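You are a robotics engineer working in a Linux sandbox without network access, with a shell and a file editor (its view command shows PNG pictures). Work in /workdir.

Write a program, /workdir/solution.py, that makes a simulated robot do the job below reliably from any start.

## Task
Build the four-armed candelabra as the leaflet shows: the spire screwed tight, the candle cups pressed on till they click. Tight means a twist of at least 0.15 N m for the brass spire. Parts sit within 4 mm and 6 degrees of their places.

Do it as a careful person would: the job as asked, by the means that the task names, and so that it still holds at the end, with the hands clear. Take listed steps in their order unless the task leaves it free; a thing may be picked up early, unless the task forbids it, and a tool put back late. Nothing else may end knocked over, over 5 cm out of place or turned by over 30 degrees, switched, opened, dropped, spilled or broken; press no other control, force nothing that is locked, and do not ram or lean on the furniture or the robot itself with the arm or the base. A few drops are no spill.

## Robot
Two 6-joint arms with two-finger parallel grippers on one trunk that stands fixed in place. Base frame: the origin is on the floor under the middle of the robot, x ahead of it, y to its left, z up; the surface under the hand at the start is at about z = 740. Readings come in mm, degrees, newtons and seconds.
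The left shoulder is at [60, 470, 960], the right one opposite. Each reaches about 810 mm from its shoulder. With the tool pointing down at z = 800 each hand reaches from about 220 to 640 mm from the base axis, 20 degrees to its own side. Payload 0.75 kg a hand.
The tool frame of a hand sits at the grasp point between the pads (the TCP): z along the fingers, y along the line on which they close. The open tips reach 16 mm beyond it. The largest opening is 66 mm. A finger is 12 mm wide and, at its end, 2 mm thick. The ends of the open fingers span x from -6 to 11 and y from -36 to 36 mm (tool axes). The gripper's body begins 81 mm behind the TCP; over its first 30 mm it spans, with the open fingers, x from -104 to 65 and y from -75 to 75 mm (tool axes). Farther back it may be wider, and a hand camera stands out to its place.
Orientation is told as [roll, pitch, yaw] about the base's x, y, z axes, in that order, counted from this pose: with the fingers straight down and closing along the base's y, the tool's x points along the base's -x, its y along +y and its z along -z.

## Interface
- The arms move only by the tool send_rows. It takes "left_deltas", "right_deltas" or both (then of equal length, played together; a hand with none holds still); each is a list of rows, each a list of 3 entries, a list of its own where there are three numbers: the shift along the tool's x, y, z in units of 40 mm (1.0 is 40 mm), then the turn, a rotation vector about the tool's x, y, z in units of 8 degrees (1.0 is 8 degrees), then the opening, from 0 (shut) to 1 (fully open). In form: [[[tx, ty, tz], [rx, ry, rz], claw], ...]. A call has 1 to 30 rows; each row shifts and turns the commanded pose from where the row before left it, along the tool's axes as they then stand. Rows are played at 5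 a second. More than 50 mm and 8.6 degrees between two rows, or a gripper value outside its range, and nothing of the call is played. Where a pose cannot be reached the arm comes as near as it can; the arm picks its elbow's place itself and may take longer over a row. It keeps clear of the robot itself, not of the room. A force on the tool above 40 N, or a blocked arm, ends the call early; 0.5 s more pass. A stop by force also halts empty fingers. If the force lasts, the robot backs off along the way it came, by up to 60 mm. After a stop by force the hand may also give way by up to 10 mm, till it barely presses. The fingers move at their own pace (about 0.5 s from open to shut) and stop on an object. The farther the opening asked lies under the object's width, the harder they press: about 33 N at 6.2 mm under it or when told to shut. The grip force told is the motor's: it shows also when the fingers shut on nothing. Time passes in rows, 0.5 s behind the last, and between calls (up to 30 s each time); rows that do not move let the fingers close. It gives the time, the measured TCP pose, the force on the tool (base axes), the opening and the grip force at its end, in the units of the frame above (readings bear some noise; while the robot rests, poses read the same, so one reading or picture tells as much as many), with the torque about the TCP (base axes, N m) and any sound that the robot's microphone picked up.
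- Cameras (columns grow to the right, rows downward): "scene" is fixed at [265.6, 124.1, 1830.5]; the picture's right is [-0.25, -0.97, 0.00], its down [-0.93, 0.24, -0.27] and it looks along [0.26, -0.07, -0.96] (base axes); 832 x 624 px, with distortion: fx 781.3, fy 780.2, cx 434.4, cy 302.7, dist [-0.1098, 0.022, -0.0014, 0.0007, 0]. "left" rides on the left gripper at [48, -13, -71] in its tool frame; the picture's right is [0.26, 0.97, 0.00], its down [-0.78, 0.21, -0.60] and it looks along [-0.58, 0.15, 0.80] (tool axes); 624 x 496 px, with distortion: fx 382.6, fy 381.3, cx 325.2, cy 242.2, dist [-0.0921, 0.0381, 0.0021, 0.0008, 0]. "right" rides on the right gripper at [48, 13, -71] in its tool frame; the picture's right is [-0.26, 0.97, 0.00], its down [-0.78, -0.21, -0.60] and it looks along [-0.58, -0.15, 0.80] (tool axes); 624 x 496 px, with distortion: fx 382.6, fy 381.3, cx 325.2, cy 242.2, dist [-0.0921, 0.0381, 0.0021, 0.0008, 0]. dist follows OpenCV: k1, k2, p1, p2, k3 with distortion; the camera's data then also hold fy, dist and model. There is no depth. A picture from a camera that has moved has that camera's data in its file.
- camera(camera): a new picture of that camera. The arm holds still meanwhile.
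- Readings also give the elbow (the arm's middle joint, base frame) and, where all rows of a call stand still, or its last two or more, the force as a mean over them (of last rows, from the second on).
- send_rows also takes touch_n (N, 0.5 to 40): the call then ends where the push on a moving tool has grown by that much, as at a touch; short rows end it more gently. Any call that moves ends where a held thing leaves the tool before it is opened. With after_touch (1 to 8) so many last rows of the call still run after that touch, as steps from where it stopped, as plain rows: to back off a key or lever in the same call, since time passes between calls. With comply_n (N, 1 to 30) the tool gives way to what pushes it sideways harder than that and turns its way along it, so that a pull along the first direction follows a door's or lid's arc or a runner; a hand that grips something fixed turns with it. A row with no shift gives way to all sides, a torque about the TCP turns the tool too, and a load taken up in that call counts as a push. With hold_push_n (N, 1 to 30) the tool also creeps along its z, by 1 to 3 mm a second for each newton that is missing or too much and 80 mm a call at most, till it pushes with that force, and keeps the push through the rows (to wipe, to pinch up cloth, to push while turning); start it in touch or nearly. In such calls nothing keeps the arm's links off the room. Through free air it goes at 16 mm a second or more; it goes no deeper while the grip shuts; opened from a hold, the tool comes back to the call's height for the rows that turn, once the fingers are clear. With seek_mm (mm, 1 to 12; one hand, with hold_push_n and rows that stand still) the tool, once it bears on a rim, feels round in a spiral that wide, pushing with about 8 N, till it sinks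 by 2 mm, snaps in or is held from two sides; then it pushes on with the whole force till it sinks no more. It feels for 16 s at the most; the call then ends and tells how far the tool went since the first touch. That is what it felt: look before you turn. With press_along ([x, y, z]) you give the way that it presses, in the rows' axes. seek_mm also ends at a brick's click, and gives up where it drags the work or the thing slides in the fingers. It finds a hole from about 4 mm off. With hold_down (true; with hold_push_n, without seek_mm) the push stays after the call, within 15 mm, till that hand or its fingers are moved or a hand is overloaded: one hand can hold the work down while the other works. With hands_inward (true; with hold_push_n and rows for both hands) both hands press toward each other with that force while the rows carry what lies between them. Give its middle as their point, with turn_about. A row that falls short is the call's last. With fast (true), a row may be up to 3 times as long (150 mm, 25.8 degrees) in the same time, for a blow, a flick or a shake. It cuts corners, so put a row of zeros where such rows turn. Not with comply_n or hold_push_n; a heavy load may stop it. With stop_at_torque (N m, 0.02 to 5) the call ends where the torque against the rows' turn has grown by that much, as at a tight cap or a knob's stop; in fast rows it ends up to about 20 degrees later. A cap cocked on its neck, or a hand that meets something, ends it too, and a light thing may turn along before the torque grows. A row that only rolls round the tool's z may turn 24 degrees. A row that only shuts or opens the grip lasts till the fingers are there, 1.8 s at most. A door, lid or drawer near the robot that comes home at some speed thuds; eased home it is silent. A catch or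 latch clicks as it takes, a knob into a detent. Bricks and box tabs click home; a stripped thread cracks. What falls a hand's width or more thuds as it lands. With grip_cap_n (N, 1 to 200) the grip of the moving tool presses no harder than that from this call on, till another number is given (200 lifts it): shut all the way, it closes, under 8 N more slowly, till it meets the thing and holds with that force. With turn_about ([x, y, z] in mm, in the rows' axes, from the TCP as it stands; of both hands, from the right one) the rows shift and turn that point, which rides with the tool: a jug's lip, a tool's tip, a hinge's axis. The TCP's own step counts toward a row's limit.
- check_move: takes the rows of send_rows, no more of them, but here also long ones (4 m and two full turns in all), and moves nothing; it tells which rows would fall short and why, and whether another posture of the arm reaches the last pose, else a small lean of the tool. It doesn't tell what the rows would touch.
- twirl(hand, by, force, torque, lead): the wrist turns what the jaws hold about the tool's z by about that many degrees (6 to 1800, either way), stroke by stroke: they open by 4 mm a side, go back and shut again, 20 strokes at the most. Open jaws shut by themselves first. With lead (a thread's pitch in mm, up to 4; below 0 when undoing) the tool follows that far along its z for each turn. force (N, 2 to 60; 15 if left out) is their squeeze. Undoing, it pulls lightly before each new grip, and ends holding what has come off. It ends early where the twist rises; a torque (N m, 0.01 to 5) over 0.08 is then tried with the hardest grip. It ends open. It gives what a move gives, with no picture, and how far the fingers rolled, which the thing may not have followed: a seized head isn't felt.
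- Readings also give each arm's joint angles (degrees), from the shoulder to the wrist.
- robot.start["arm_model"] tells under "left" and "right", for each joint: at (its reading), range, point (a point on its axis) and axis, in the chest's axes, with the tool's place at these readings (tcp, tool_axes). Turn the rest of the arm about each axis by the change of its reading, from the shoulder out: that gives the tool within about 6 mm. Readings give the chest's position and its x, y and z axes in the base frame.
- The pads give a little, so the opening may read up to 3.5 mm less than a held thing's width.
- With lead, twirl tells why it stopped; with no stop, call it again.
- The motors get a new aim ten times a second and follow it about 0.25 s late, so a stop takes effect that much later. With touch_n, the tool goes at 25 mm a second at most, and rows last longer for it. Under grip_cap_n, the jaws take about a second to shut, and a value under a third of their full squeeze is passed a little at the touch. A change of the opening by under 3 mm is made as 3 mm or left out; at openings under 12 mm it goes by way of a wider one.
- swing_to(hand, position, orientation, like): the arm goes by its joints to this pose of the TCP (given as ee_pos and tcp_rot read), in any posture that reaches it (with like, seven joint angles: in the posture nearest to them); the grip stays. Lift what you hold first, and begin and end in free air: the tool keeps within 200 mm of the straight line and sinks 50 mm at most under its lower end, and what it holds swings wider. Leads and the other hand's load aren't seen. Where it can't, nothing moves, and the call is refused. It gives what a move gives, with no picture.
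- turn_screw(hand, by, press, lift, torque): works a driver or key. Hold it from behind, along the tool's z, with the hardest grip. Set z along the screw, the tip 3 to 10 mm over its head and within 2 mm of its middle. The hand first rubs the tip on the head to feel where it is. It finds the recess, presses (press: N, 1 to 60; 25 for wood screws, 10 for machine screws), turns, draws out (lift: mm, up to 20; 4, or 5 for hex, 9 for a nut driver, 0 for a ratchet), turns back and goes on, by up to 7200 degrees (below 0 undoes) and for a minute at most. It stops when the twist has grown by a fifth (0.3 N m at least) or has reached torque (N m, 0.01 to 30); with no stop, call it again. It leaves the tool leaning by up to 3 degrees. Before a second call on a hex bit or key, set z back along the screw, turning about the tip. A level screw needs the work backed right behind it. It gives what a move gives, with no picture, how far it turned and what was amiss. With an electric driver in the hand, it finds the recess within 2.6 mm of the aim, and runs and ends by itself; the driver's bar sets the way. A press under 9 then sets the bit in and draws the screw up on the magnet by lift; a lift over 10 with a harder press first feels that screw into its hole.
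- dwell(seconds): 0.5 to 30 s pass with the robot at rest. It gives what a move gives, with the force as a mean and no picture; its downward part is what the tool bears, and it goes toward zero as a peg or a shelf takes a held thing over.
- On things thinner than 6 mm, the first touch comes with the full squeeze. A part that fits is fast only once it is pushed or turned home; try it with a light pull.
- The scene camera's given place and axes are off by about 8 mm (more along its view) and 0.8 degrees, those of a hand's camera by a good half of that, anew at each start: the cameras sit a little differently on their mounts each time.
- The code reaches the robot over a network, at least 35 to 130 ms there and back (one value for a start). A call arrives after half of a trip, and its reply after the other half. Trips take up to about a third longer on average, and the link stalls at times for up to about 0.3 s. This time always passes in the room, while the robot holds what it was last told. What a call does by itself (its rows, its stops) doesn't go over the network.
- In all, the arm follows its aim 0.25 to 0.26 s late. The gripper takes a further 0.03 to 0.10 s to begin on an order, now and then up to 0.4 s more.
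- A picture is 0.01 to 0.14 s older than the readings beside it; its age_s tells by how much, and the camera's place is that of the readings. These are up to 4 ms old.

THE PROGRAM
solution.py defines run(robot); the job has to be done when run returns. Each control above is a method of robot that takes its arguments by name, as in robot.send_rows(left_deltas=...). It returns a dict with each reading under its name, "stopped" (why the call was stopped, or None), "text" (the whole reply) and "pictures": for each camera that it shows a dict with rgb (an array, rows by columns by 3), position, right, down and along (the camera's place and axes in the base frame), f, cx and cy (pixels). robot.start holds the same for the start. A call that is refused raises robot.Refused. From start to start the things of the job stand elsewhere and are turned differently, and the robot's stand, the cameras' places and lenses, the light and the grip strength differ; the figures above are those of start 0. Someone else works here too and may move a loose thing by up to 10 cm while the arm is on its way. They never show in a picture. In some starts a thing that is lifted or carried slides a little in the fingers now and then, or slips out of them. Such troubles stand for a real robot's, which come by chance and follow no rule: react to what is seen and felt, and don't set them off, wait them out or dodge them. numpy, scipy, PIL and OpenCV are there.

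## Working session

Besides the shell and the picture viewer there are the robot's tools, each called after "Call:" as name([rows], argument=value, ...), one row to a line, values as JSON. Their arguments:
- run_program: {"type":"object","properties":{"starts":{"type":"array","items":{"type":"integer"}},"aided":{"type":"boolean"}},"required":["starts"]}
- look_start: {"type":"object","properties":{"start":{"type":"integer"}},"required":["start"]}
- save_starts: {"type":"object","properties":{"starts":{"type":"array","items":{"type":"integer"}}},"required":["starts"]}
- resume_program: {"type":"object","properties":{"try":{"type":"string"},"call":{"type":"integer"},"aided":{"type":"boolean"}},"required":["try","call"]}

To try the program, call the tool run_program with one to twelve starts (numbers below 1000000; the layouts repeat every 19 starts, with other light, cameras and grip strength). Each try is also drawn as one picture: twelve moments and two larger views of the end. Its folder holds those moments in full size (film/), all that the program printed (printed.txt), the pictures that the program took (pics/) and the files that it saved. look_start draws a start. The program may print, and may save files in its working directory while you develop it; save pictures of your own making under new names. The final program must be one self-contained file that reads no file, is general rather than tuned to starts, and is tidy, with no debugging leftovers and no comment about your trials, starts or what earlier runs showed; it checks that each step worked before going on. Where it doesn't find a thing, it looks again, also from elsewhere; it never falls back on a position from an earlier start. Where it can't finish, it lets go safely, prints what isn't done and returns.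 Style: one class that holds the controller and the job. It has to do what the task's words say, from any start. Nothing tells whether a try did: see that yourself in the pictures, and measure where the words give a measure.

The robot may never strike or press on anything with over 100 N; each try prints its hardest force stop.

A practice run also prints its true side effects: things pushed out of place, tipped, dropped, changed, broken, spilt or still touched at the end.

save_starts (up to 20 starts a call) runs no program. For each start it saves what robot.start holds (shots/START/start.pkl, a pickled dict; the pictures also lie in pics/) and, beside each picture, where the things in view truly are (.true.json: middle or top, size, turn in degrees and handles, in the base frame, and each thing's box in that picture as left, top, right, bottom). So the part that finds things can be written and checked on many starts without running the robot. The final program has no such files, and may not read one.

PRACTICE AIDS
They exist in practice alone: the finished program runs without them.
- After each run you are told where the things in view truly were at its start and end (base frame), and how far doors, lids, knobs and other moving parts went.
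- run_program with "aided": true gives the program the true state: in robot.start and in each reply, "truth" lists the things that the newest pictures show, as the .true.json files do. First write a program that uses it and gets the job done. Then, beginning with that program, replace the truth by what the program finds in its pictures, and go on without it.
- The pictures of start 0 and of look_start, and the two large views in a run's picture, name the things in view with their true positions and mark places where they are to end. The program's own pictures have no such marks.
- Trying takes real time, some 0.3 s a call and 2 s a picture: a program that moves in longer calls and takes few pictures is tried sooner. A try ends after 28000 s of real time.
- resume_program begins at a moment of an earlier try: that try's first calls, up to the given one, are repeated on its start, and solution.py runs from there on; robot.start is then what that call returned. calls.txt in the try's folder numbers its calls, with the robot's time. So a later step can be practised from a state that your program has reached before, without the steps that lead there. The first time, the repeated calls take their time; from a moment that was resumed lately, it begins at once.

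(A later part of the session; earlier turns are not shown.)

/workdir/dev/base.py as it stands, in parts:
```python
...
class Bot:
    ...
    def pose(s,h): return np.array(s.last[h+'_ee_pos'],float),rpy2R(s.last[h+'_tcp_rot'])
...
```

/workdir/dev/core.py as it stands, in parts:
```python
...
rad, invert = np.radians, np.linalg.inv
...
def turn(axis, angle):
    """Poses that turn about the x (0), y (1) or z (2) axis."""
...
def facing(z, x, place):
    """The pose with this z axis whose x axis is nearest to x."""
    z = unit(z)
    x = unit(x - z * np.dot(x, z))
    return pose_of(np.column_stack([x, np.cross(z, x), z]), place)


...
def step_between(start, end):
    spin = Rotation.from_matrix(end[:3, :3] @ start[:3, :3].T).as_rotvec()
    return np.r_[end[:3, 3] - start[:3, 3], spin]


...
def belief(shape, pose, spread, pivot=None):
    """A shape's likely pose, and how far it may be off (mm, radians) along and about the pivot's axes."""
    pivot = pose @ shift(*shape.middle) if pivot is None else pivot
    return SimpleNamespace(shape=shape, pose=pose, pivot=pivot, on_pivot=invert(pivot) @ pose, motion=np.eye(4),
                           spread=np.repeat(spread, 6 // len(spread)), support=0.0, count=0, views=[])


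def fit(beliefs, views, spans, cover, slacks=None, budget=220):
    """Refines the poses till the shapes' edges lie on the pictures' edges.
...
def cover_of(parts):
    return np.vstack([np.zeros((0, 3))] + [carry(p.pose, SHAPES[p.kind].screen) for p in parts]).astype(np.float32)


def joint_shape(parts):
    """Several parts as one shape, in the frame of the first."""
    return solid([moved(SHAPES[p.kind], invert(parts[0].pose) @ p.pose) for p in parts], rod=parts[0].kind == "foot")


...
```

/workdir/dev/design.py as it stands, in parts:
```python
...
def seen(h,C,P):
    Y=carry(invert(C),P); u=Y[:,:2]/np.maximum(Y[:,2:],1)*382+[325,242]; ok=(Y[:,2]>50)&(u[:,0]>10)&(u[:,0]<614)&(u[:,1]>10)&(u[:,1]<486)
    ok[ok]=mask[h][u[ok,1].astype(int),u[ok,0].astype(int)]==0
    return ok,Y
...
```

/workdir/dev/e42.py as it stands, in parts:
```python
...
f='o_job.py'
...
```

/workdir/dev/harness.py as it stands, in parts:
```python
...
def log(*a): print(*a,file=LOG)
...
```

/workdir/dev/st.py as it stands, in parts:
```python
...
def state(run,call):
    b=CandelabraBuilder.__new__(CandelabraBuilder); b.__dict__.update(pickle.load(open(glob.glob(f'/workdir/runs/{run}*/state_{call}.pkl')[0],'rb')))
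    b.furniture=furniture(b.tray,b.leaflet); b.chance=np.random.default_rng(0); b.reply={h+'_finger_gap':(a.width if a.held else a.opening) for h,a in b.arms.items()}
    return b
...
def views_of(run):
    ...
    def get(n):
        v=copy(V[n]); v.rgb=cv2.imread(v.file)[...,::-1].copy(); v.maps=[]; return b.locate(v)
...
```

View /workdir/view/f.png

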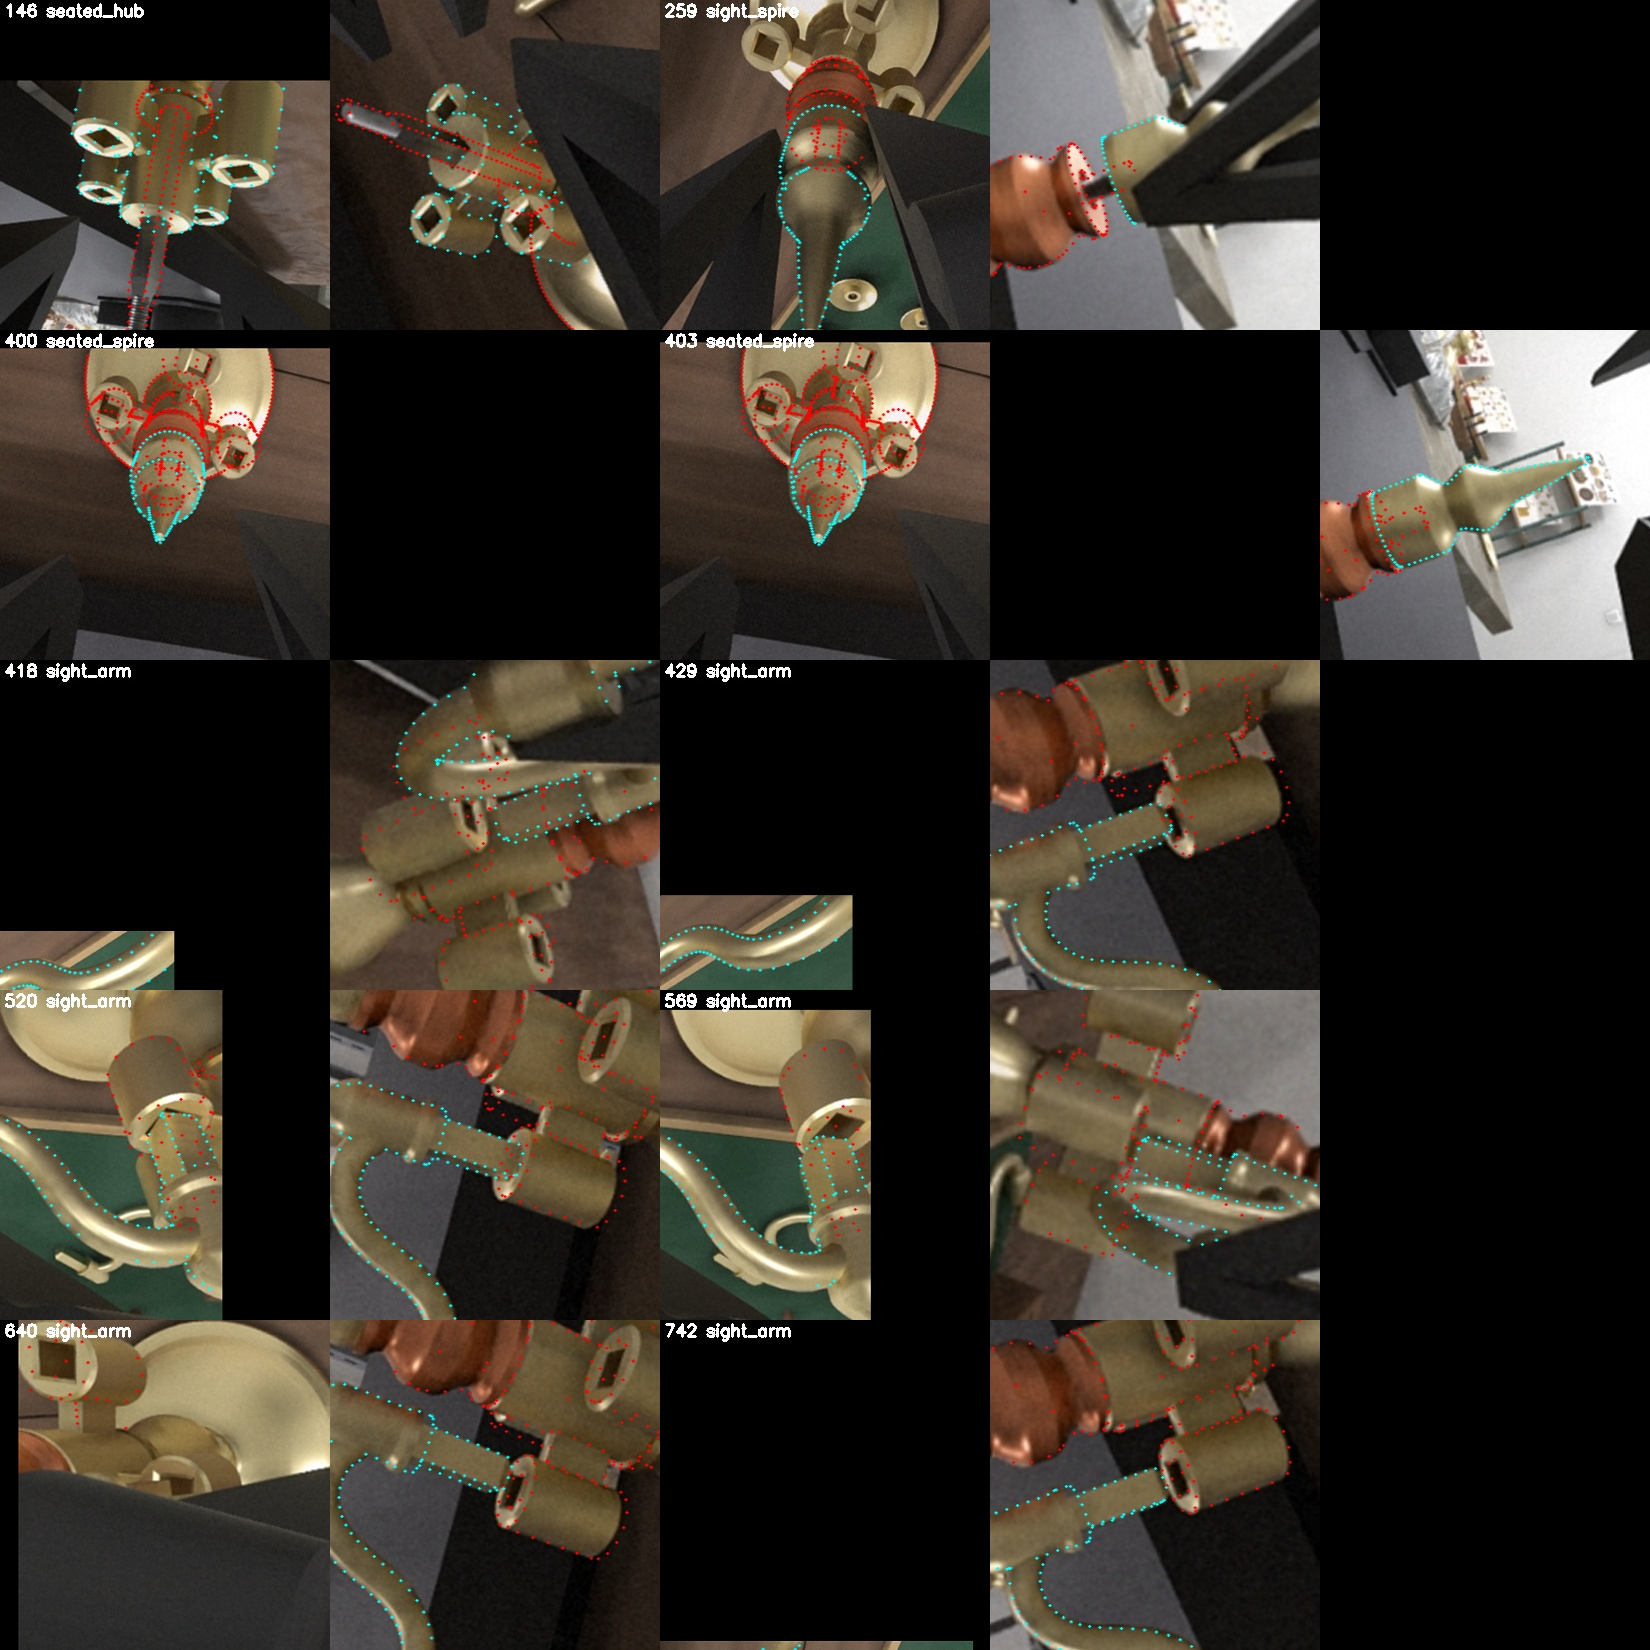

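```bash
cd /workdir; cat src/d_fit.py; cat dev/st.py dev/u.py; ls runs/038_start89/state_* | tr '\n' ' '
```

```text
# ---------------------------------------------------------------- the robot's own shape


def block(*slices):
    """A convex block through rectangles (z, x from, x to, y from, y to)."""
    corners = np.array([[x, y, s[0]] for s in slices for x in s[1:3] for y in s[3:5]], float)
    hull = ConvexHull(corners)
    return SimpleNamespace(planes=np.unique(hull.equations.round(6), axis=0).astype(np.float32), corners=corners,
                           faces=corners[hull.simplices])


def surface(shape):
    """Points all over a block."""
    a, b = (w.ravel() for w in np.meshgrid(*[np.linspace(0, 1, 120)] * 2))
    return np.vstack([shape.corners, *(np.c_[a, b, 1 - a - b][a + b <= 1] @ shape.faces)])


FINGER_SLICES = np.array([[15.5, -1.5, 8, 0, 2.2], [-35, -22, 22, 3.5, 25], [-52, -29, 30, 5, 28], [-75, -23, 23, 5, 31]])
FINGERS = block(*FINGER_SLICES), block(*FINGER_SLICES * [1, 1, 1, -1, -1])
GRIPPER = (block([-73, -30, 30, -78, 78], [-105, -30, 30, -78, 78]),
           block([-84, -40, 30, -30, 30], [-228, -32, 32, -32, 32]),
           block([-95, -122, -40, -30, 30], [-143, -122, -40, -30, 30]),
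           block([-68, 42, 60, -24, 24], [-82, 28, 67, -26, 26], [-96, 28, 60, -24, 24]))
FOREARM_BLOCK = block([-35, -FOREARM, 20, -36, 36], [45, -FOREARM, 20, -36, 36])
UPPER_BLOCK = block([-45, -UPPER_ARM, 35, -48, 48], [45, -UPPER_ARM, 35, -48, 48])


def hand_blocks(tool, gap):
    return [(f, tool @ shift(0, side * gap / 2, 0)) for f, side in zip(FINGERS, (1, -1))] + [(b, tool) for b in GRIPPER]


def arm_blocks(hand, q, gap):
    """The blocks of one arm, each with its pose."""
    elbow, wrist, tool = links(hand, q)
    upper = elbow @ turn(1, ELBOW_CRANK - np.asarray(q)[..., 2])
    return hand_blocks(tool, gap) + [(FOREARM_BLOCK, wrist), (UPPER_BLOCK, upper)]


def behind_blocks(eye, points, blocks, margin):
    """Which points these blocks hide from the eye."""
    hidden = np.zeros(len(points), bool)
    for shape, pose in blocks:
        normals = shape.planes[:, :3] @ pose[:3, :3].T
        height = normals @ (eye - pose[:3, 3]) + shape.planes[:, 3] - margin
        slope = (points - eye) @ normals.T + 1e-9
        enter = np.where(slope < 0, -height / slope, 0).max(1)
        hidden |= (enter < np.where(slope > 0, -height / slope, 1).min(1)) & (enter > 0) & (enter < 1)
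    return hidden


def behind_points(eye, points, cover, cell):
    """Which points a cloud that is dense on cells of this size hides from the eye."""
    way = points.mean(0) - eye
    frame = facing(way, np.array([0.31, 0.52, 0.79]), eye)[:3, :3].astype(np.float32)
    a, b = (points - eye) @ frame, (cover - eye.astype(np.float32)) @ frame
    cells_a, cells_b = (np.floor(p[:, :2] * (norm(way) / cell / np.maximum(p[:, 2:], 20))).astype(int) for p in (a, b))
    low, size = cells_a.min(0) - 1, np.ptp(cells_a, axis=0) + 3
    nearest = np.full(size[0] * size[1], np.inf, np.float32)
    np.minimum.at(nearest, np.clip(cells_b - low, 0, size - 1) @ [size[1], 1], b[:, 2])
    return nearest[(cells_a - low) @ [size[1], 1]] < a[:, 2] - 1.5 * cell


def in_sight(view, points, cover=None, margin=1.0):
    """Which points lie in the picture, hidden neither by the robot nor by the covering cloud."""
    pixels, depth = project(view, points)
    seen = (depth > 30) & np.all((pixels > 4) & (pixels < np.array(view.rgb.shape[1::-1]) - 5), 1)
    if seen.any():
        seen[seen] = ~behind_blocks(view.pose[:3, 3], points[seen], view.blocks, margin)
    if seen.any() and cover is not None and len(cover):
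        seen[seen] = ~behind_points(view.pose[:3, 3], points[seen], cover, 3.0)
    return seen


# ---------------------------------------------------------------- fitting outlines


def outline(shape, eye, budget):
    """Edge points seen from the eye (in the shape's frame), the way across each, and which bound the brass."""
    centre, axis, (radius, radial, axial) = shape.rings[:, :3], shape.rings[:, 3:6], shape.rings[:, 6:].T
    height = np.sum((eye - centre) * axis, 1)
    toward = eye - centre - height[:, None] * axis
    cosine = (radial * radius - axial * height) / (radial * norm(toward) + 1e-9)
    sine, valid = np.sqrt(1 - np.clip(cosine, -1, 1) ** 2), np.abs(cosine) < 1
    points, across = [], []
    for side in (1, -1):
        spoke = cosine[:, None] * unit(toward) + side * sine[:, None] * np.cross(axis, unit(toward))
        points.append((centre + radius[:, None] * spoke)[valid])
        across.append((radial[:, None] * spoke + axial[:, None] * axis)[valid])
    place, first, second = shape.creases[:, :3], shape.creases[:, 3:6], shape.creases[:, 6:]
    front_a, front_b = (np.einsum("ij,ij->i", eye - place, n) > 0 for n in (first, second))
    outer = front_a ^ front_b
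    keep = outer | (front_a & (np.einsum("ij,ij->i", first, second) < 0.5))
    way = unit(np.cross(np.cross(first[keep], second[keep]), eye - place[keep]))
    across.append(way * np.sign(np.sum(way * (first + second)[keep], 1, keepdims=True)))
    points, across = np.vstack(points + [place[keep]]), np.vstack(across)
    outer = np.r_[np.ones(2 * valid.sum(), bool), outer[keep]] & ~(shape.rod & (norm(points[:, :2]) < 5.2) & (points[:, 2] < 187))
    pick = np.flatnonzero(~behind_points(eye, points, shape.core, 1.1))
    pick = pick[::len(pick) // budget + 1]
    return points[pick], across[pick], outer[pick]


def sample(view, pixels):
    """The colour maps at these places between the pixels."""
    values = cv2.remap(colour_maps(view), pixels.astype(np.float32), None, cv2.INTER_LINEAR, borderMode=cv2.BORDER_REPLICATE)
    return values / np.float32(MAP_SCALE)


def find_edges(view, shape, pose, span, cover, budget):
    """Searches the picture across the shape's edges, up to span mm to each side."""
    eye = view.pose[:3, 3]
    points, across, outer = outline(shape, carry(invert(pose), eye[None])[0], budget)
    points, across = carry(pose, points), across @ pose[:3, :3].T
    seen = in_sight(view, points, cover)
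    if seen.sum() < 6:
        return None
    points, across, outer = points[seen], across[seen], outer[seen]
    pixels, depth = project(view, points)
    step = project(view, points + 0.1 * across)[0] - pixels
    pixel = 0.1 / norm(step)
    count = int(np.clip(span / pixel.mean(), 2, 30)) + 2
    offsets = np.arange(-count, count + 1.0)
    lines = sample(view, pixels[:, None] + offsets[:, None] * unit(step)[:, None])
    change = lines[:, 2:] - lines[:, :-2]
    strength = norm(change[..., :3])
    left, top, right = strength[:, :-2], strength[:, 1:-1], strength[:, 2:]
    place = offsets[2:-2] + np.clip(0.5 * (left - right) / (left + right - 2 * top - 1e-6), -0.5, 0.5)
    merit = (top >= left) * (top > right) * top**2 / (top**2 + (0.25 * lines[:, 2:-2, 0] + 2) ** 2)
    brass_inside = np.abs(lines[:, :-4, 3]) - np.abs(lines[:, 4:, 3])
    merit *= np.where(outer[:, None], np.clip(0.6 + brass_inside, 0.15, 1), 0.6)
    return SimpleNamespace(points=points, across=across, pixel=pixel, place=place * pixel[:, None], merit=merit)


def belief(shape, pose, spread, pivot=None):
    """A shape's likely pose, and how far it may be off (mm, radians) along and about the pivot's axes."""
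    pivot = pose @ shift(*shape.middle) if pivot is None else pivot
    return SimpleNamespace(shape=shape, pose=pose, pivot=pivot, on_pivot=invert(pivot) @ pose, motion=np.eye(4),
                           spread=np.repeat(spread, 6 // len(spread)), support=0.0, count=0, views=[])


def fit(beliefs, views, spans, cover, slacks=None, budget=220):
    """Refines the poses till the shapes' edges lie on the pictures' edges.

    Each camera may be out of place by its slack. Each belief gets its support, the share of its
    edge points that found an edge, and its doubt, the covariance of its motion. Returns the first."""
    views, first_view = [copy(v) for v in views], 6 * len(beliefs)
    prior = 1 / np.concatenate([b.spread for b in beliefs] + [np.repeat(slacks or [0.2] * len(views), 3)]) ** 2
    offsets, stiffness = np.zeros((len(views), 3)), np.diag(prior)
    for span in spans:
        found = []
        for i, b in enumerate(beliefs):
            screen = np.vstack([cover] + [carry(o.pose, o.shape.screen) for o in beliefs if o is not b]).astype(np.float32)
            for j, view in enumerate(views):
                edges = find_edges(view, b.shape, b.pose, span, screen, budget)
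                if edges:
                    across, arm = edges.across @ b.pivot[:3, :3], carry(invert(b.pivot), edges.points) - b.motion[:3, 3]
                    edges.lever, edges.owner = np.zeros((len(arm), len(prior))), np.full(len(arm), i)
                    edges.lever[:, 6 * i:6 * i + 6] = np.c_[across, np.cross(arm, across)]
                    edges.lever[:, first_view + 3 * j:first_view + 3 * j + 3] = -edges.across
                    found.append(edges)
        if not found:
            break
        width = max(e.place.shape[1] for e in found)
        place, merit = (np.vstack([np.pad(getattr(e, key), ((0, 0), (0, width - e.place.shape[1]))) for e in found])
                        for key in ("place", "merit"))
        pixel, lever, owner = (np.concatenate([getattr(e, key) for e in found]) for key in ("pixel", "lever", "owner"))
        strayed = np.concatenate([step_between(np.eye(4), b.motion) for b in beliefs] + [offsets.ravel()])
        rows, step, noise = np.arange(len(pixel)), np.zeros(len(prior)), np.hypot(0.6 * pixel, 0.2)
        for leeway in span * np.array([0.6, 0.4, 0.3, 0.2, 0.12, 0.06, 0]):
            miss = place - (lever @ step)[:, None]
            chance = merit / (1 + (miss / np.hypot(noise, leeway)[:, None]) ** 2 / 2) ** 2
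            best = chance.argmax(1)
            weight = chance[rows, best] / (8 * noise**2)
            stiffness = lever.T @ (lever * weight[:, None]) + np.diag(prior)
            step = np.linalg.solve(stiffness, lever.T @ (weight * place[rows, best]) - prior * strayed)
        for i, b in enumerate(beliefs):
            b.motion, b.count = nudged(b.motion, step[6 * i:6 * i + 6]), np.sum(owner == i)
            b.pose, b.support = b.pivot @ b.motion @ b.on_pivot, chance[owner == i].max(1).sum() / max(b.count, 1)
        for view, offset, more in zip(views, offsets, step[first_view:].reshape(-1, 3)):
            offset += more
            view.pose = shift(*more) @ view.pose
    for i, b in enumerate(beliefs):
        b.doubt, b.views = np.linalg.inv(stiffness)[6 * i:6 * i + 6, 6 * i:6 * i + 6], views
    return beliefs[0]


CONTRASTS, MAP_SCALE = np.array([[0.2, 0.2, 0.2], [0, 2, -2], [2, -2, 0]]), 60


def colour_ratios(rgb):
    """Logarithmic brightness, warmth (red over green) and yellowness (green over blue)."""
    red, green, blue = np.moveaxis(np.log(cv2.GaussianBlur(rgb.astype(np.float32), (0, 0), 0.7) + 6), 2, 0)
    return (red + green + blue) / 3, red - green, green - blue


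def colour_cast(views):
    """A camera's cast, from how the wooden table looks to it."""
    _, warm, yellow = colour_ratios(np.vstack([v.rgb[::3, ::3] for v in views]))
    wood = (np.abs(warm - 0.22) < 0.1) & (np.abs(yellow - 0.2) < 0.1)
    return float(np.median(warm[wood])) - 0.21, float(np.median(yellow[wood])) - 0.2


def colour_maps(view):
    """Per pixel, scaled: three colour measures for edges, and how much it looks like brass (1) or copper (-1)."""
    if not view.maps:
        bright, warm, yellow = colour_ratios(view.rgb)
        warm, yellow = warm - view.cast[0], yellow - view.cast[1]
        border = np.interp(warm, [-0.5, -0.25, -0.08, -0.02, 0.03, 0.12, 0.2, 0.3, 0.45],
                           [0.4, 0.35, 0.28, 0.12, 0.12, 0.28, 0.37, 0.44, 0.7])
        brass = np.clip(0.5 + (yellow - border) / 0.07, 0, 1) * np.clip((bright - 3.2) * 2, 0, 1)
        brass = np.maximum(brass, 0.5 * (view.rgb.min(2) > 235))
        copper = np.clip((warm - 0.2 - 0.35 * np.maximum(yellow, 0.2)) / 0.06, 0, 1) * np.clip((bright - 3.2) * 2, 0, 1)
        disc = cv2.getStructuringElement(cv2.MORPH_ELLIPSE, (11, 11))
        brass = np.where(bright > 4.9, cv2.morphologyEx(brass, cv2.MORPH_CLOSE, disc), brass)
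        contrast = cv2.transform(cv2.GaussianBlur(view.rgb.astype(np.float32), (0, 0), 0.7), CONTRASTS)
        view.maps.append(np.rint(MAP_SCALE * np.dstack([contrast, brass - copper])).astype(np.int16))
    return view.maps[0]
from u import *
def state(run,call):
    b=CandelabraBuilder.__new__(CandelabraBuilder); b.__dict__.update(pickle.load(open(glob.glob(f'/workdir/runs/{run}*/state_{call}.pkl')[0],'rb')))
    b.furniture=furniture(b.tray,b.leaflet); b.chance=np.random.default_rng(0); b.reply={h+'_finger_gap':(a.width if a.held else a.opening) for h,a in b.arms.items()}
    return b
def tilt(T): return round(float(np.degrees(np.arccos(-T[2,2]))))
def views_of(run):
    L=load(run); d=glob.glob(f'/workdir/runs/{run}*')[0]
    fs=sorted(glob.glob(d+'/pics/*.png'),key=lambda f:int(f.split('/')[-1].split('_')[0])); fs=[f for f in fs if not f.split('/')[-1].startswith('000_')]
    js={}
    for f in fs: js.setdefault(f.split('_')[-1][:-4],[]).append((f,np.array(json.load(open(f[:-4]+'.json'))['position'])))
    b=CandelabraBuilder.__new__(CandelabraBuilder); b.arms=L['arms']; b.scene_errors=L['scene']; b.casts=L['casts']
    V={v.ncall:v for v in L['views']}; cur={c:0 for c in js}
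    for v in L['views']:
        c=v.camera
        while norm(js[c][cur[c]][1]-v.told[:3,3])>0.05: cur[c]+=1
        v.file=js[c][cur[c]][0]; cur[c]+=1
    def get(n):
        v=copy(V[n]); v.rgb=cv2.imread(v.file)[...,::-1].copy(); v.maps=[]; return b.locate(v)
    return get,list(V)
def ov(v,items,centre,radius,size=400):
    c,d=project(v,centre[None]); r=min(radius*v.lens[0,0]/max(d[0],30),330); s=size/2/r; M=np.array([[s,0,size/2-s*c[0,0]],[0,s,size/2-s*c[0,1]]])
    im=cv2.warpAffine(np.ascontiguousarray(v.rgb[...,::-1]),M,(size,size),flags=cv2.INTER_CUBIC)
    for (sh,T),col in zip(items,((0,0,255),(255,255,0),(0,255,0))):
        P,A,O=outline(sh,carry(invert(T),v.pose[None,:3,3])[0],int(150*max(1,sh.reach/radius)**1.5)); P=carry(T,P)
        if len(P):
            for p in project(v,P[in_sight(v,P)])[0]@M[:,:2].T+M[:,2]: cv2.circle(im,(int(p[0]*16),int(p[1]*16)),14,col,-1,cv2.LINE_AA,4)
    return im
def show(ims,n=4):
    ims=list(ims)
    while len(ims)%n: ims.append(ims[0]*0)
    cv2.imwrite('/workdir/view/f.png',np.vstack([np.hstack(ims[i:i+n]) for i in range(0,len(ims),n)]))
def sd(a,b): d=step_between(a,b); return f'{d[:3]}{np.degrees(d[3:])}'
import os; os.environ["OPENBLAS_NUM_THREADS"]="1"
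import sys,pickle,time,json,glob; sys.path.insert(0,'/workdir/dev')
from core import *
from sheet import sheet
np.set_printoptions(precision=1, suppress=True, linewidth=200)
def load(d):
    return pickle.load(open(glob.glob(f'/workdir/runs/{d}*/log.pkl')[0],'rb'))
def bgr(v): return np.ascontiguousarray(v.rgb[...,::-1])
def builder(L):
    b=CandelabraBuilder.__new__(CandelabraBuilder); b.arms=L['arms']; b.scene_errors=L['scene']; b.casts={c:colour_cast([v for v in L['views'][:19] if v.camera==c]) for c in ('scene',)+HANDS}; return b
def oldviews(run,b):
    out={}
    for f in sorted(glob.glob(f'/workdir/runs/{run}/pics/*.png')):
        j=json.load(open(f[:-4]+'.json')); cam=f[:-4].split('_')[-1]
        if cam=='scene': continue
        told=told_camera_pose(j); T=told@invert(b.arms[cam].mount)
        qs=[inverse(cam,T,s) for s in (1,-1)]
        v=SimpleNamespace(camera=cam,rgb=cv2.imread(f)[...,::-1].copy(),lens=np.array([[j['f'],0,j['cx']],[0,j['fy'],j['cy']],[0,0,1.]]),dist=np.array(j['dist'],float),told=told,motors={cam:qs[0],OTHER[cam]:PARK},gaps={h:66 for h in HANDS},maps=None,qs=qs)
        out[int(os.path.basename(f)[:3])]=b.locate(v)
    return out
def ortho(v,frame,xr,yr,sc=8,grid=5):
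    """picture resampled on the frame's x-z plane"""
    xs=np.arange(xr[0],xr[1],1/sc); zs=np.arange(yr[1],yr[0],-1/sc)
    X,Z=np.meshgrid(xs,zs); p,_=project(v,carry(frame,np.c_[X.ravel(),0*X.ravel(),Z.ravel()]))
    im=cv2.remap(bgr(v),p.reshape(X.shape+(2,)).astype(np.float32),None,cv2.INTER_CUBIC); o=im.copy()
    for x in range(int(np.ceil(xr[0]/grid))*grid,int(xr[1]),grid):
        i=int((x-xr[0])*sc); o[:,i]=(255,0,0) if x%10 else (0,0,255)
        if x%10==0: cv2.putText(im,str(x),(i-8,12),0,.4,(0,0,0),1); cv2.putText(o,str(x),(i-8,12),0,.4,(0,0,0),1)
    for z in range(int(np.ceil(yr[0]/grid))*grid+grid,int(yr[1]),grid):
        i=int((yr[1]-z)*sc); o[i]=(255,0,0) if z%10 else (0,0,255)
        if z%10==0: cv2.putText(im,str(z),(0,i),0,.4,(0,0,0),1); cv2.putText(o,str(z),(0,i),0,.4,(0,0,0),1)
    return cv2.addWeighted(im,.65,o,.35,0)
def ray(v,px):
    return unit(np.c_[undistort(v,px),np.ones(len(px))]@v.pose[:3,:3].T)
def onplane(v,px,z):
    r=ray(v,np.array(px,float)); e=v.pose[:3,3]; return e+r*((np.asarray(z)-e[2])/r[:,2])[:,None]
def loadb(d):
    L=load(d); b=builder(L)
    for v in L['views']: v.maps=[]; b.locate(v)
    return L,b
def overlay(v,items,size=300,pad=1.15,cover=None,whole=False):
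    """items: (shape,pose); crop round the first"""
    sh,T=items[0]; c,d=project(v,carry(T,sh.middle[None])); r=sh.reach*v.lens[0,0]/d[0]*pad if not isinstance(pad,tuple) else 0
    if isinstance(pad,tuple): c,d=project(v,carry(T,np.array([pad[:3]],float))); r=pad[3]*v.lens[0,0]/d[0]
    s=size/2/r; M=np.array([[s,0,size/2-s*c[0,0]],[0,s,size/2-s*c[0,1]]]); sz=(size,size)
    if whole: s=whole; M=np.array([[s,0,(s-1)/2],[0,s,(s-1)/2]],float); sz=(int(v.rgb.shape[1]*s),int(v.rgb.shape[0]*s))
    im=cv2.warpAffine(bgr(v),M,sz,flags=cv2.INTER_CUBIC)
    for sh,T in items:
        P,A,O=outline(sh,carry(invert(T),v.pose[None,:3,3])[0],int(max(150,size*.9)) if not isinstance(pad,tuple) else 5000); P=carry(T,P); ok=in_sight(v,P,cover)
        for p,o in zip(project(v,P[ok])[0]@M[:,:2].T+M[:,2],O[ok]): cv2.circle(im,(int(p[0]*16),int(p[1]*16)),14,(0,0,255) if o else (255,0,255),-1,cv2.LINE_AA,4)
    return im
def seen_share(v,sh,T): return in_sight(v,carry(T,sh.cloud[::7,:3])).mean()
KIND={'candelabra foot':'foot','baluster stem':'stem','four-way hub':'hub','copper knop':'knop','brass spire':'spire','scroll arm':'arm','drip pan':'pan','candle cup':'cup'}
def surv(n):
    L=pickle.load(open(f'/workdir/surv/{n}.pkl','rb')); b=builder(L)
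    for v in L['views']: v.maps=[]; b.locate(v)
    T=[]
    for v in L['views']:
        for t in (v.truth or []):
            if not any(norm(np.subtract(t['centre'],o['centre']))<5 for o in T): T.append(t)
    L['truth']=T
    return L,b
runs/038_start89/state_1023.pkl runs/038_start89/state_1032.pkl runs/038_start89/state_1062.pkl runs/038_start89/state_109.pkl runs/038_start89/state_1095.pkl runs/038_start89/state_1100.pkl runs/038_start89/state_111.pkl runs/038_start89/state_1115.pkl runs/038_start89/state_1117.pkl runs/038_start89/state_1127.pkl runs/038_start89/state_1149.pkl runs/038_start89/state_1151.pkl runs/038_start89/state_1164.pkl runs/038_start89/state_1184.pkl runs/038_start89/state_1186.pkl runs/038_start89/state_1198.pkl runs/038_start89/state_1220.pkl runs/038_start89/state_1222.pkl runs/038_start89/state_123.pkl runs/038_start89/state_1233.pkl runs/038_start89/state_1253.pkl runs/038_start89/state_1255.pkl runs/038_start89/state_1266.pkl runs/038_start89/state_1284.pkl runs/038_start89/state_1286.pkl runs/038_start89/state_1298.pkl runs/038_start89/state_1319.pkl runs/038_start89/state_1321.pkl runs/038_start89/state_1333.pkl runs/038_start89/state_1353.pkl runs/038_start89/state_1355.pkl runs/038_start89/state_1368.pkl runs/038_start89/state_1375.pkl runs/038_start89/state_1392.pkl runs/038_start89/state_1401.pkl runs/038_start89/state_1409.pkl runs/038_start89/state_1422.pkl runs/038_start89/state_144.pkl runs/038_start89/state_146.pkl runs/038_start89/state_1461.pkl runs/038_start89/state_1463.pkl runs/038_start89/state_1465.pkl runs/038_start89/state_1466.pkl runs/038_start89/state_158.pkl runs/038_start89/state_181.pkl runs/038_start89/state_183.pkl runs/038_start89/state_196.pkl runs/038_start89/state_204.pkl runs/038_start89/state_216.pkl runs/038_start89/state_223.pkl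 runs/038_start89/state_236.pkl runs/038_start89/state_398.pkl runs/038_start89/state_403.pkl runs/038_start89/state_414.pkl runs/038_start89/state_437.pkl runs/038_start89/state_45.pkl runs/038_start89/state_460.pkl runs/038_start89/state_489.pkl runs/038_start89/state_502.pkl runs/038_start89/state_587.pkl runs/038_start89/state_613.pkl runs/038_start89/state_624.pkl runs/038_start89/state_64.pkl runs/038_start89/state_682.pkl runs/038_start89/state_707.pkl runs/038_start89/state_722.pkl runs/038_start89/state_75.pkl runs/038_start89/state_755.pkl runs/038_start89/state_757.pkl runs/038_start89/state_769.pkl runs/038_start89/state_802.pkl runs/038_start89/state_804.pkl runs/038_start89/state_816.pkl runs/038_start89/state_839.pkl runs/038_start89/state_841.pkl runs/038_start89/state_852.pkl runs/038_start89/state_876.pkl runs/038_start89/state_890.pkl runs/038_start89/state_938.pkl runs/038_start89/state_947.pkl 
```

```bash
cd /workdir/dev; cat > y1.py <<'E'
from st import *
import re
for d in sorted(glob.glob('/workdir/runs/03[678]_*')):
    run=d.split('/')[-1]; txt=open(d+'/log.txt').read()
    m=re.findall(r'\[(\d+)\]\s+SEATED spire',txt)
    if not m: continue
    n=int(m[0]); sts=sorted(int(f.split('_')[-1][:-4]) for f in glob.glob(d+'/state_*.pkl')); s=max(x for x in sts if x<n)
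    b=state(run,s); get,ks=views_of(run); vs=[get(k) for k in ks if s<k<=n]
    parts=b.built[:-1]; shape=joint_shape(parts); pose=facing(b.tray[:3,2],parts[0].pose[:3,0],parts[0].pose[:3,3]); out=[]
    t=time.time()
    for yaw in (0,-5,-10,-15,-20,5,10):
        p=pose@turn(2,rad(yaw))
        r=fit([belief(shape,p,(4,4,1.5,.004,.004,.1),p)],vs,(6,4,3,2),cover_of([]),[0.2]+[1.5]*(len(vs)-1),400)
        out.append(f'{np.degrees(step_between(pose,r.pose)[5]):.1f}:{r.support:.2f}')
    print(run,s,len(vs),*out,f'{time.time()-t:.1f}s')
E
python y1.py
```

```text
036_start54 396 2 -0.2:0.24 -0.3:0.25 -8.9:0.18 -10.9:0.18 -24.6:0.18 -0.0:0.25 12.9:0.18 0.3s
036_start57 384 2 -0.7:0.22 -1.0:0.22 -1.0:0.22 -11.3:0.17 -25.2:0.16 -0.6:0.22 13.0:0.18 0.4s
036_start60 363 2 -0.3:0.24 -0.3:0.25 -0.4:0.25 -11.1:0.16 -25.2:0.15 -0.2:0.25 -0.1:0.24 0.4s
036_start61 358 2 0.0:0.26 -0.1:0.26 -9.0:0.19 -9.3:0.20 -24.9:0.18 0.1:0.26 9.9:0.19 0.4s
036_start62 520 2 0.0:0.23 -0.1:0.23 -9.9:0.17 -10.2:0.18 -22.7:0.15 0.1:0.23 7.7:0.17 0.4s
036_start64 352 2 -0.2:0.27 -0.2:0.26 -9.6:0.19 -10.9:0.20 -18.3:0.18 -0.1:0.26 -0.0:0.27 0.4s
036_start68 805 2 -0.1:0.23 -0.2:0.23 -7.4:0.18 -12.1:0.17 -22.1:0.18 0.4:0.23 1.6:0.21 0.3s
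036_start71 435 2 0.1:0.25 -0.1:0.25 -10.4:0.18 -12.3:0.18 -19.9:0.17 0.3:0.24 0.4:0.24 0.4s
036_start72 380 2 -0.1:0.25 -0.1:0.25 -8.7:0.19 -9.0:0.17 -21.8:0.15 -0.0:0.26 0.1:0.24 0.4s
036_start75 366 2 -0.2:0.22 -0.3:0.23 -0.8:0.21 -16.9:0.16 -22.3:0.17 -0.1:0.23 0.1:0.23 0.3s
037_start75 403 2 -0.3:0.24 -0.4:0.24 -10.7:0.16 -12.0:0.16 -22.5:0.16 -0.2:0.24 -0.1:0.23 0.4s
037_start77 387 2 -0.1:0.23 -0.3:0.23 -10.9:0.18 -11.1:0.18 -24.5:0.15 -0.1:0.23 0.1:0.23 0.4s
037_start78 364 2 -0.3:0.24 -0.5:0.24 -9.8:0.18 -11.3:0.19 -22.5:0.18 -0.3:0.25 5.9:0.18 0.4s
037_start82 437 2 0.1:0.24 -0.1:0.23 -12.4:0.18 -13.0:0.17 -23.4:0.16 1.7:0.21 1.9:0.23 0.4s
037_start83 345 2 -1.3:0.24 -1.4:0.24 -8.7:0.18 -8.9:0.19 -25.4:0.16 -1.1:0.24 11.8:0.17 0.3s
037_start86 423 2 -0.0:0.23 -0.1:0.23 -10.4:0.18 -10.8:0.18 -23.2:0.15 0.0:0.23 10.0:0.17 0.3s
037_start87 699 2 0.1:0.23 -0.1:0.23 -9.5:0.18 -11.1:0.18 -23.2:0.16 0.1:0.24 0.2:0.23 0.4s
037_start89 478 2 -0.6:0.27 -0.7:0.27 -0.7:0.27 -18.7:0.16 -20.4:0.16 -0.4:0.26 8.5:0.18 0.3s
037_start93 409 2 -0.1:0.25 -0.3:0.25 -11.4:0.18 -11.5:0.19 -12.2:0.17 -0.1:0.25 12.0:0.18 0.4s
038_start76 355 2 -0.2:0.25 -0.3:0.26 -5.7:0.17 -8.9:0.18 -25.6:0.15 -0.1:0.25 0.8:0.23 0.4s
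038_start79 386 2 -0.1:0.25 -0.1:0.25 -10.3:0.19 -10.8:0.19 -21.5:0.17 0.1:0.25 11.6:0.18 0.4s
038_start84 350 2 -0.2:0.24 -0.1:0.24 -9.4:0.18 -15.4:0.17 -19.2:0.16 -0.0:0.25 0.0:0.24 0.3s
038_start85 387 2 -0.0:0.24 -0.1:0.24 -11.6:0.16 -18.6:0.17 -19.2:0.16 0.0:0.23 11.0:0.17 0.4s
038_start86 380 2 -0.1:0.24 -0.3:0.24 -10.4:0.18 -11.0:0.18 -22.6:0.15 -0.0:0.24 7.3:0.17 0.4s
038_start88 508 2 -0.1:0.25 -0.1:0.25 -10.0:0.18 -10.9:0.19 -26.0:0.17 -0.0:0.25 0.2:0.25 0.4s
038_start89 398 2 -0.9:0.18 -11.3:0.25 -11.4:0.26 -11.5:0.25 -11.6:0.25 3.3:0.16 14.7:0.15 0.4s
038_start91 365 2 0.1:0.23 0.0:0.23 -10.3:0.17 -11.6:0.17 -24.9:0.15 0.3:0.24 0.5:0.23 0.3s
038_start92 420 2 -0.2:0.24 -0.3:0.24 -8.7:0.19 -10.0:0.19 -22.2:0.16 -0.1:0.24 6.0:0.18 0.3s
038_start93 462 2 -0.3:0.26 -0.4:0.25 -11.0:0.19 -15.1:0.17 -25.4:0.16 -0.3:0.25 9.9:0.20 0.5s
```

```bash
cd /workdir/dev; cat > y2.py <<'E'
from st import *
import re
R=[]
for d in sorted(glob.glob('/workdir/runs/038_*')):
    run=d.split('/')[-1]; txt=open(d+'/log.txt').read()
    ns=[int(x) for x in re.findall(r'\[(\d+)\]\s+sight seat',txt)]; sts=sorted(int(f.split('_')[-1][:-4]) for f in glob.glob(d+'/state_*.pkl')); get,ks=views_of(run); seen=set()
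    for n in ns:
        s=max(x for x in sts if x<n)
        if s in seen: continue
        seen.add(s); b=state(run,s)
        if not any(p.kind=='hub' for p in b.built): continue
        vs=[get(n-1),get(n)]
        parts=b.built; shape=joint_shape(parts); pose=facing(b.tray[:3,2],parts[0].pose[:3,0],parts[0].pose[:3,3]); out=[]
        base=max(fit([belief(shape,pose,(4,4,1.5,.004,.004,.02),pose)],vs,sp,cover_of([]),[0.2,1.5],400).support for sp in ((3,2,2),(9,6,3,2)))
        for yaw in (-10,-20,10):
            p=pose@turn(2,rad(yaw))
            r=fit([belief(shape,p,(4,4,1.5,.004,.004,.1),p)],vs,(6,4,3,2),cover_of([]),[0.2,1.5],400)
            out.append((r.support/base,np.degrees(step_between(pose,r.pose)[5])))
        q,y=max(out); R.append(q)
        if q>1.03 and abs(y)>2: print(run,n,len(parts),f'{base:.2f} {q:.2f} {y:.1f}')
print(len(R))
E
python y2.py
```

```text
Traceback (most recent call last):
  File "/workdir/dev/y2.py", line 18, in <module>
    out.append((r.support/base,np.degrees(step_between(pose,r.pose)[5])))
                ~~~~~~~~~^~~~~
ZeroDivisionError: float division by zero
```

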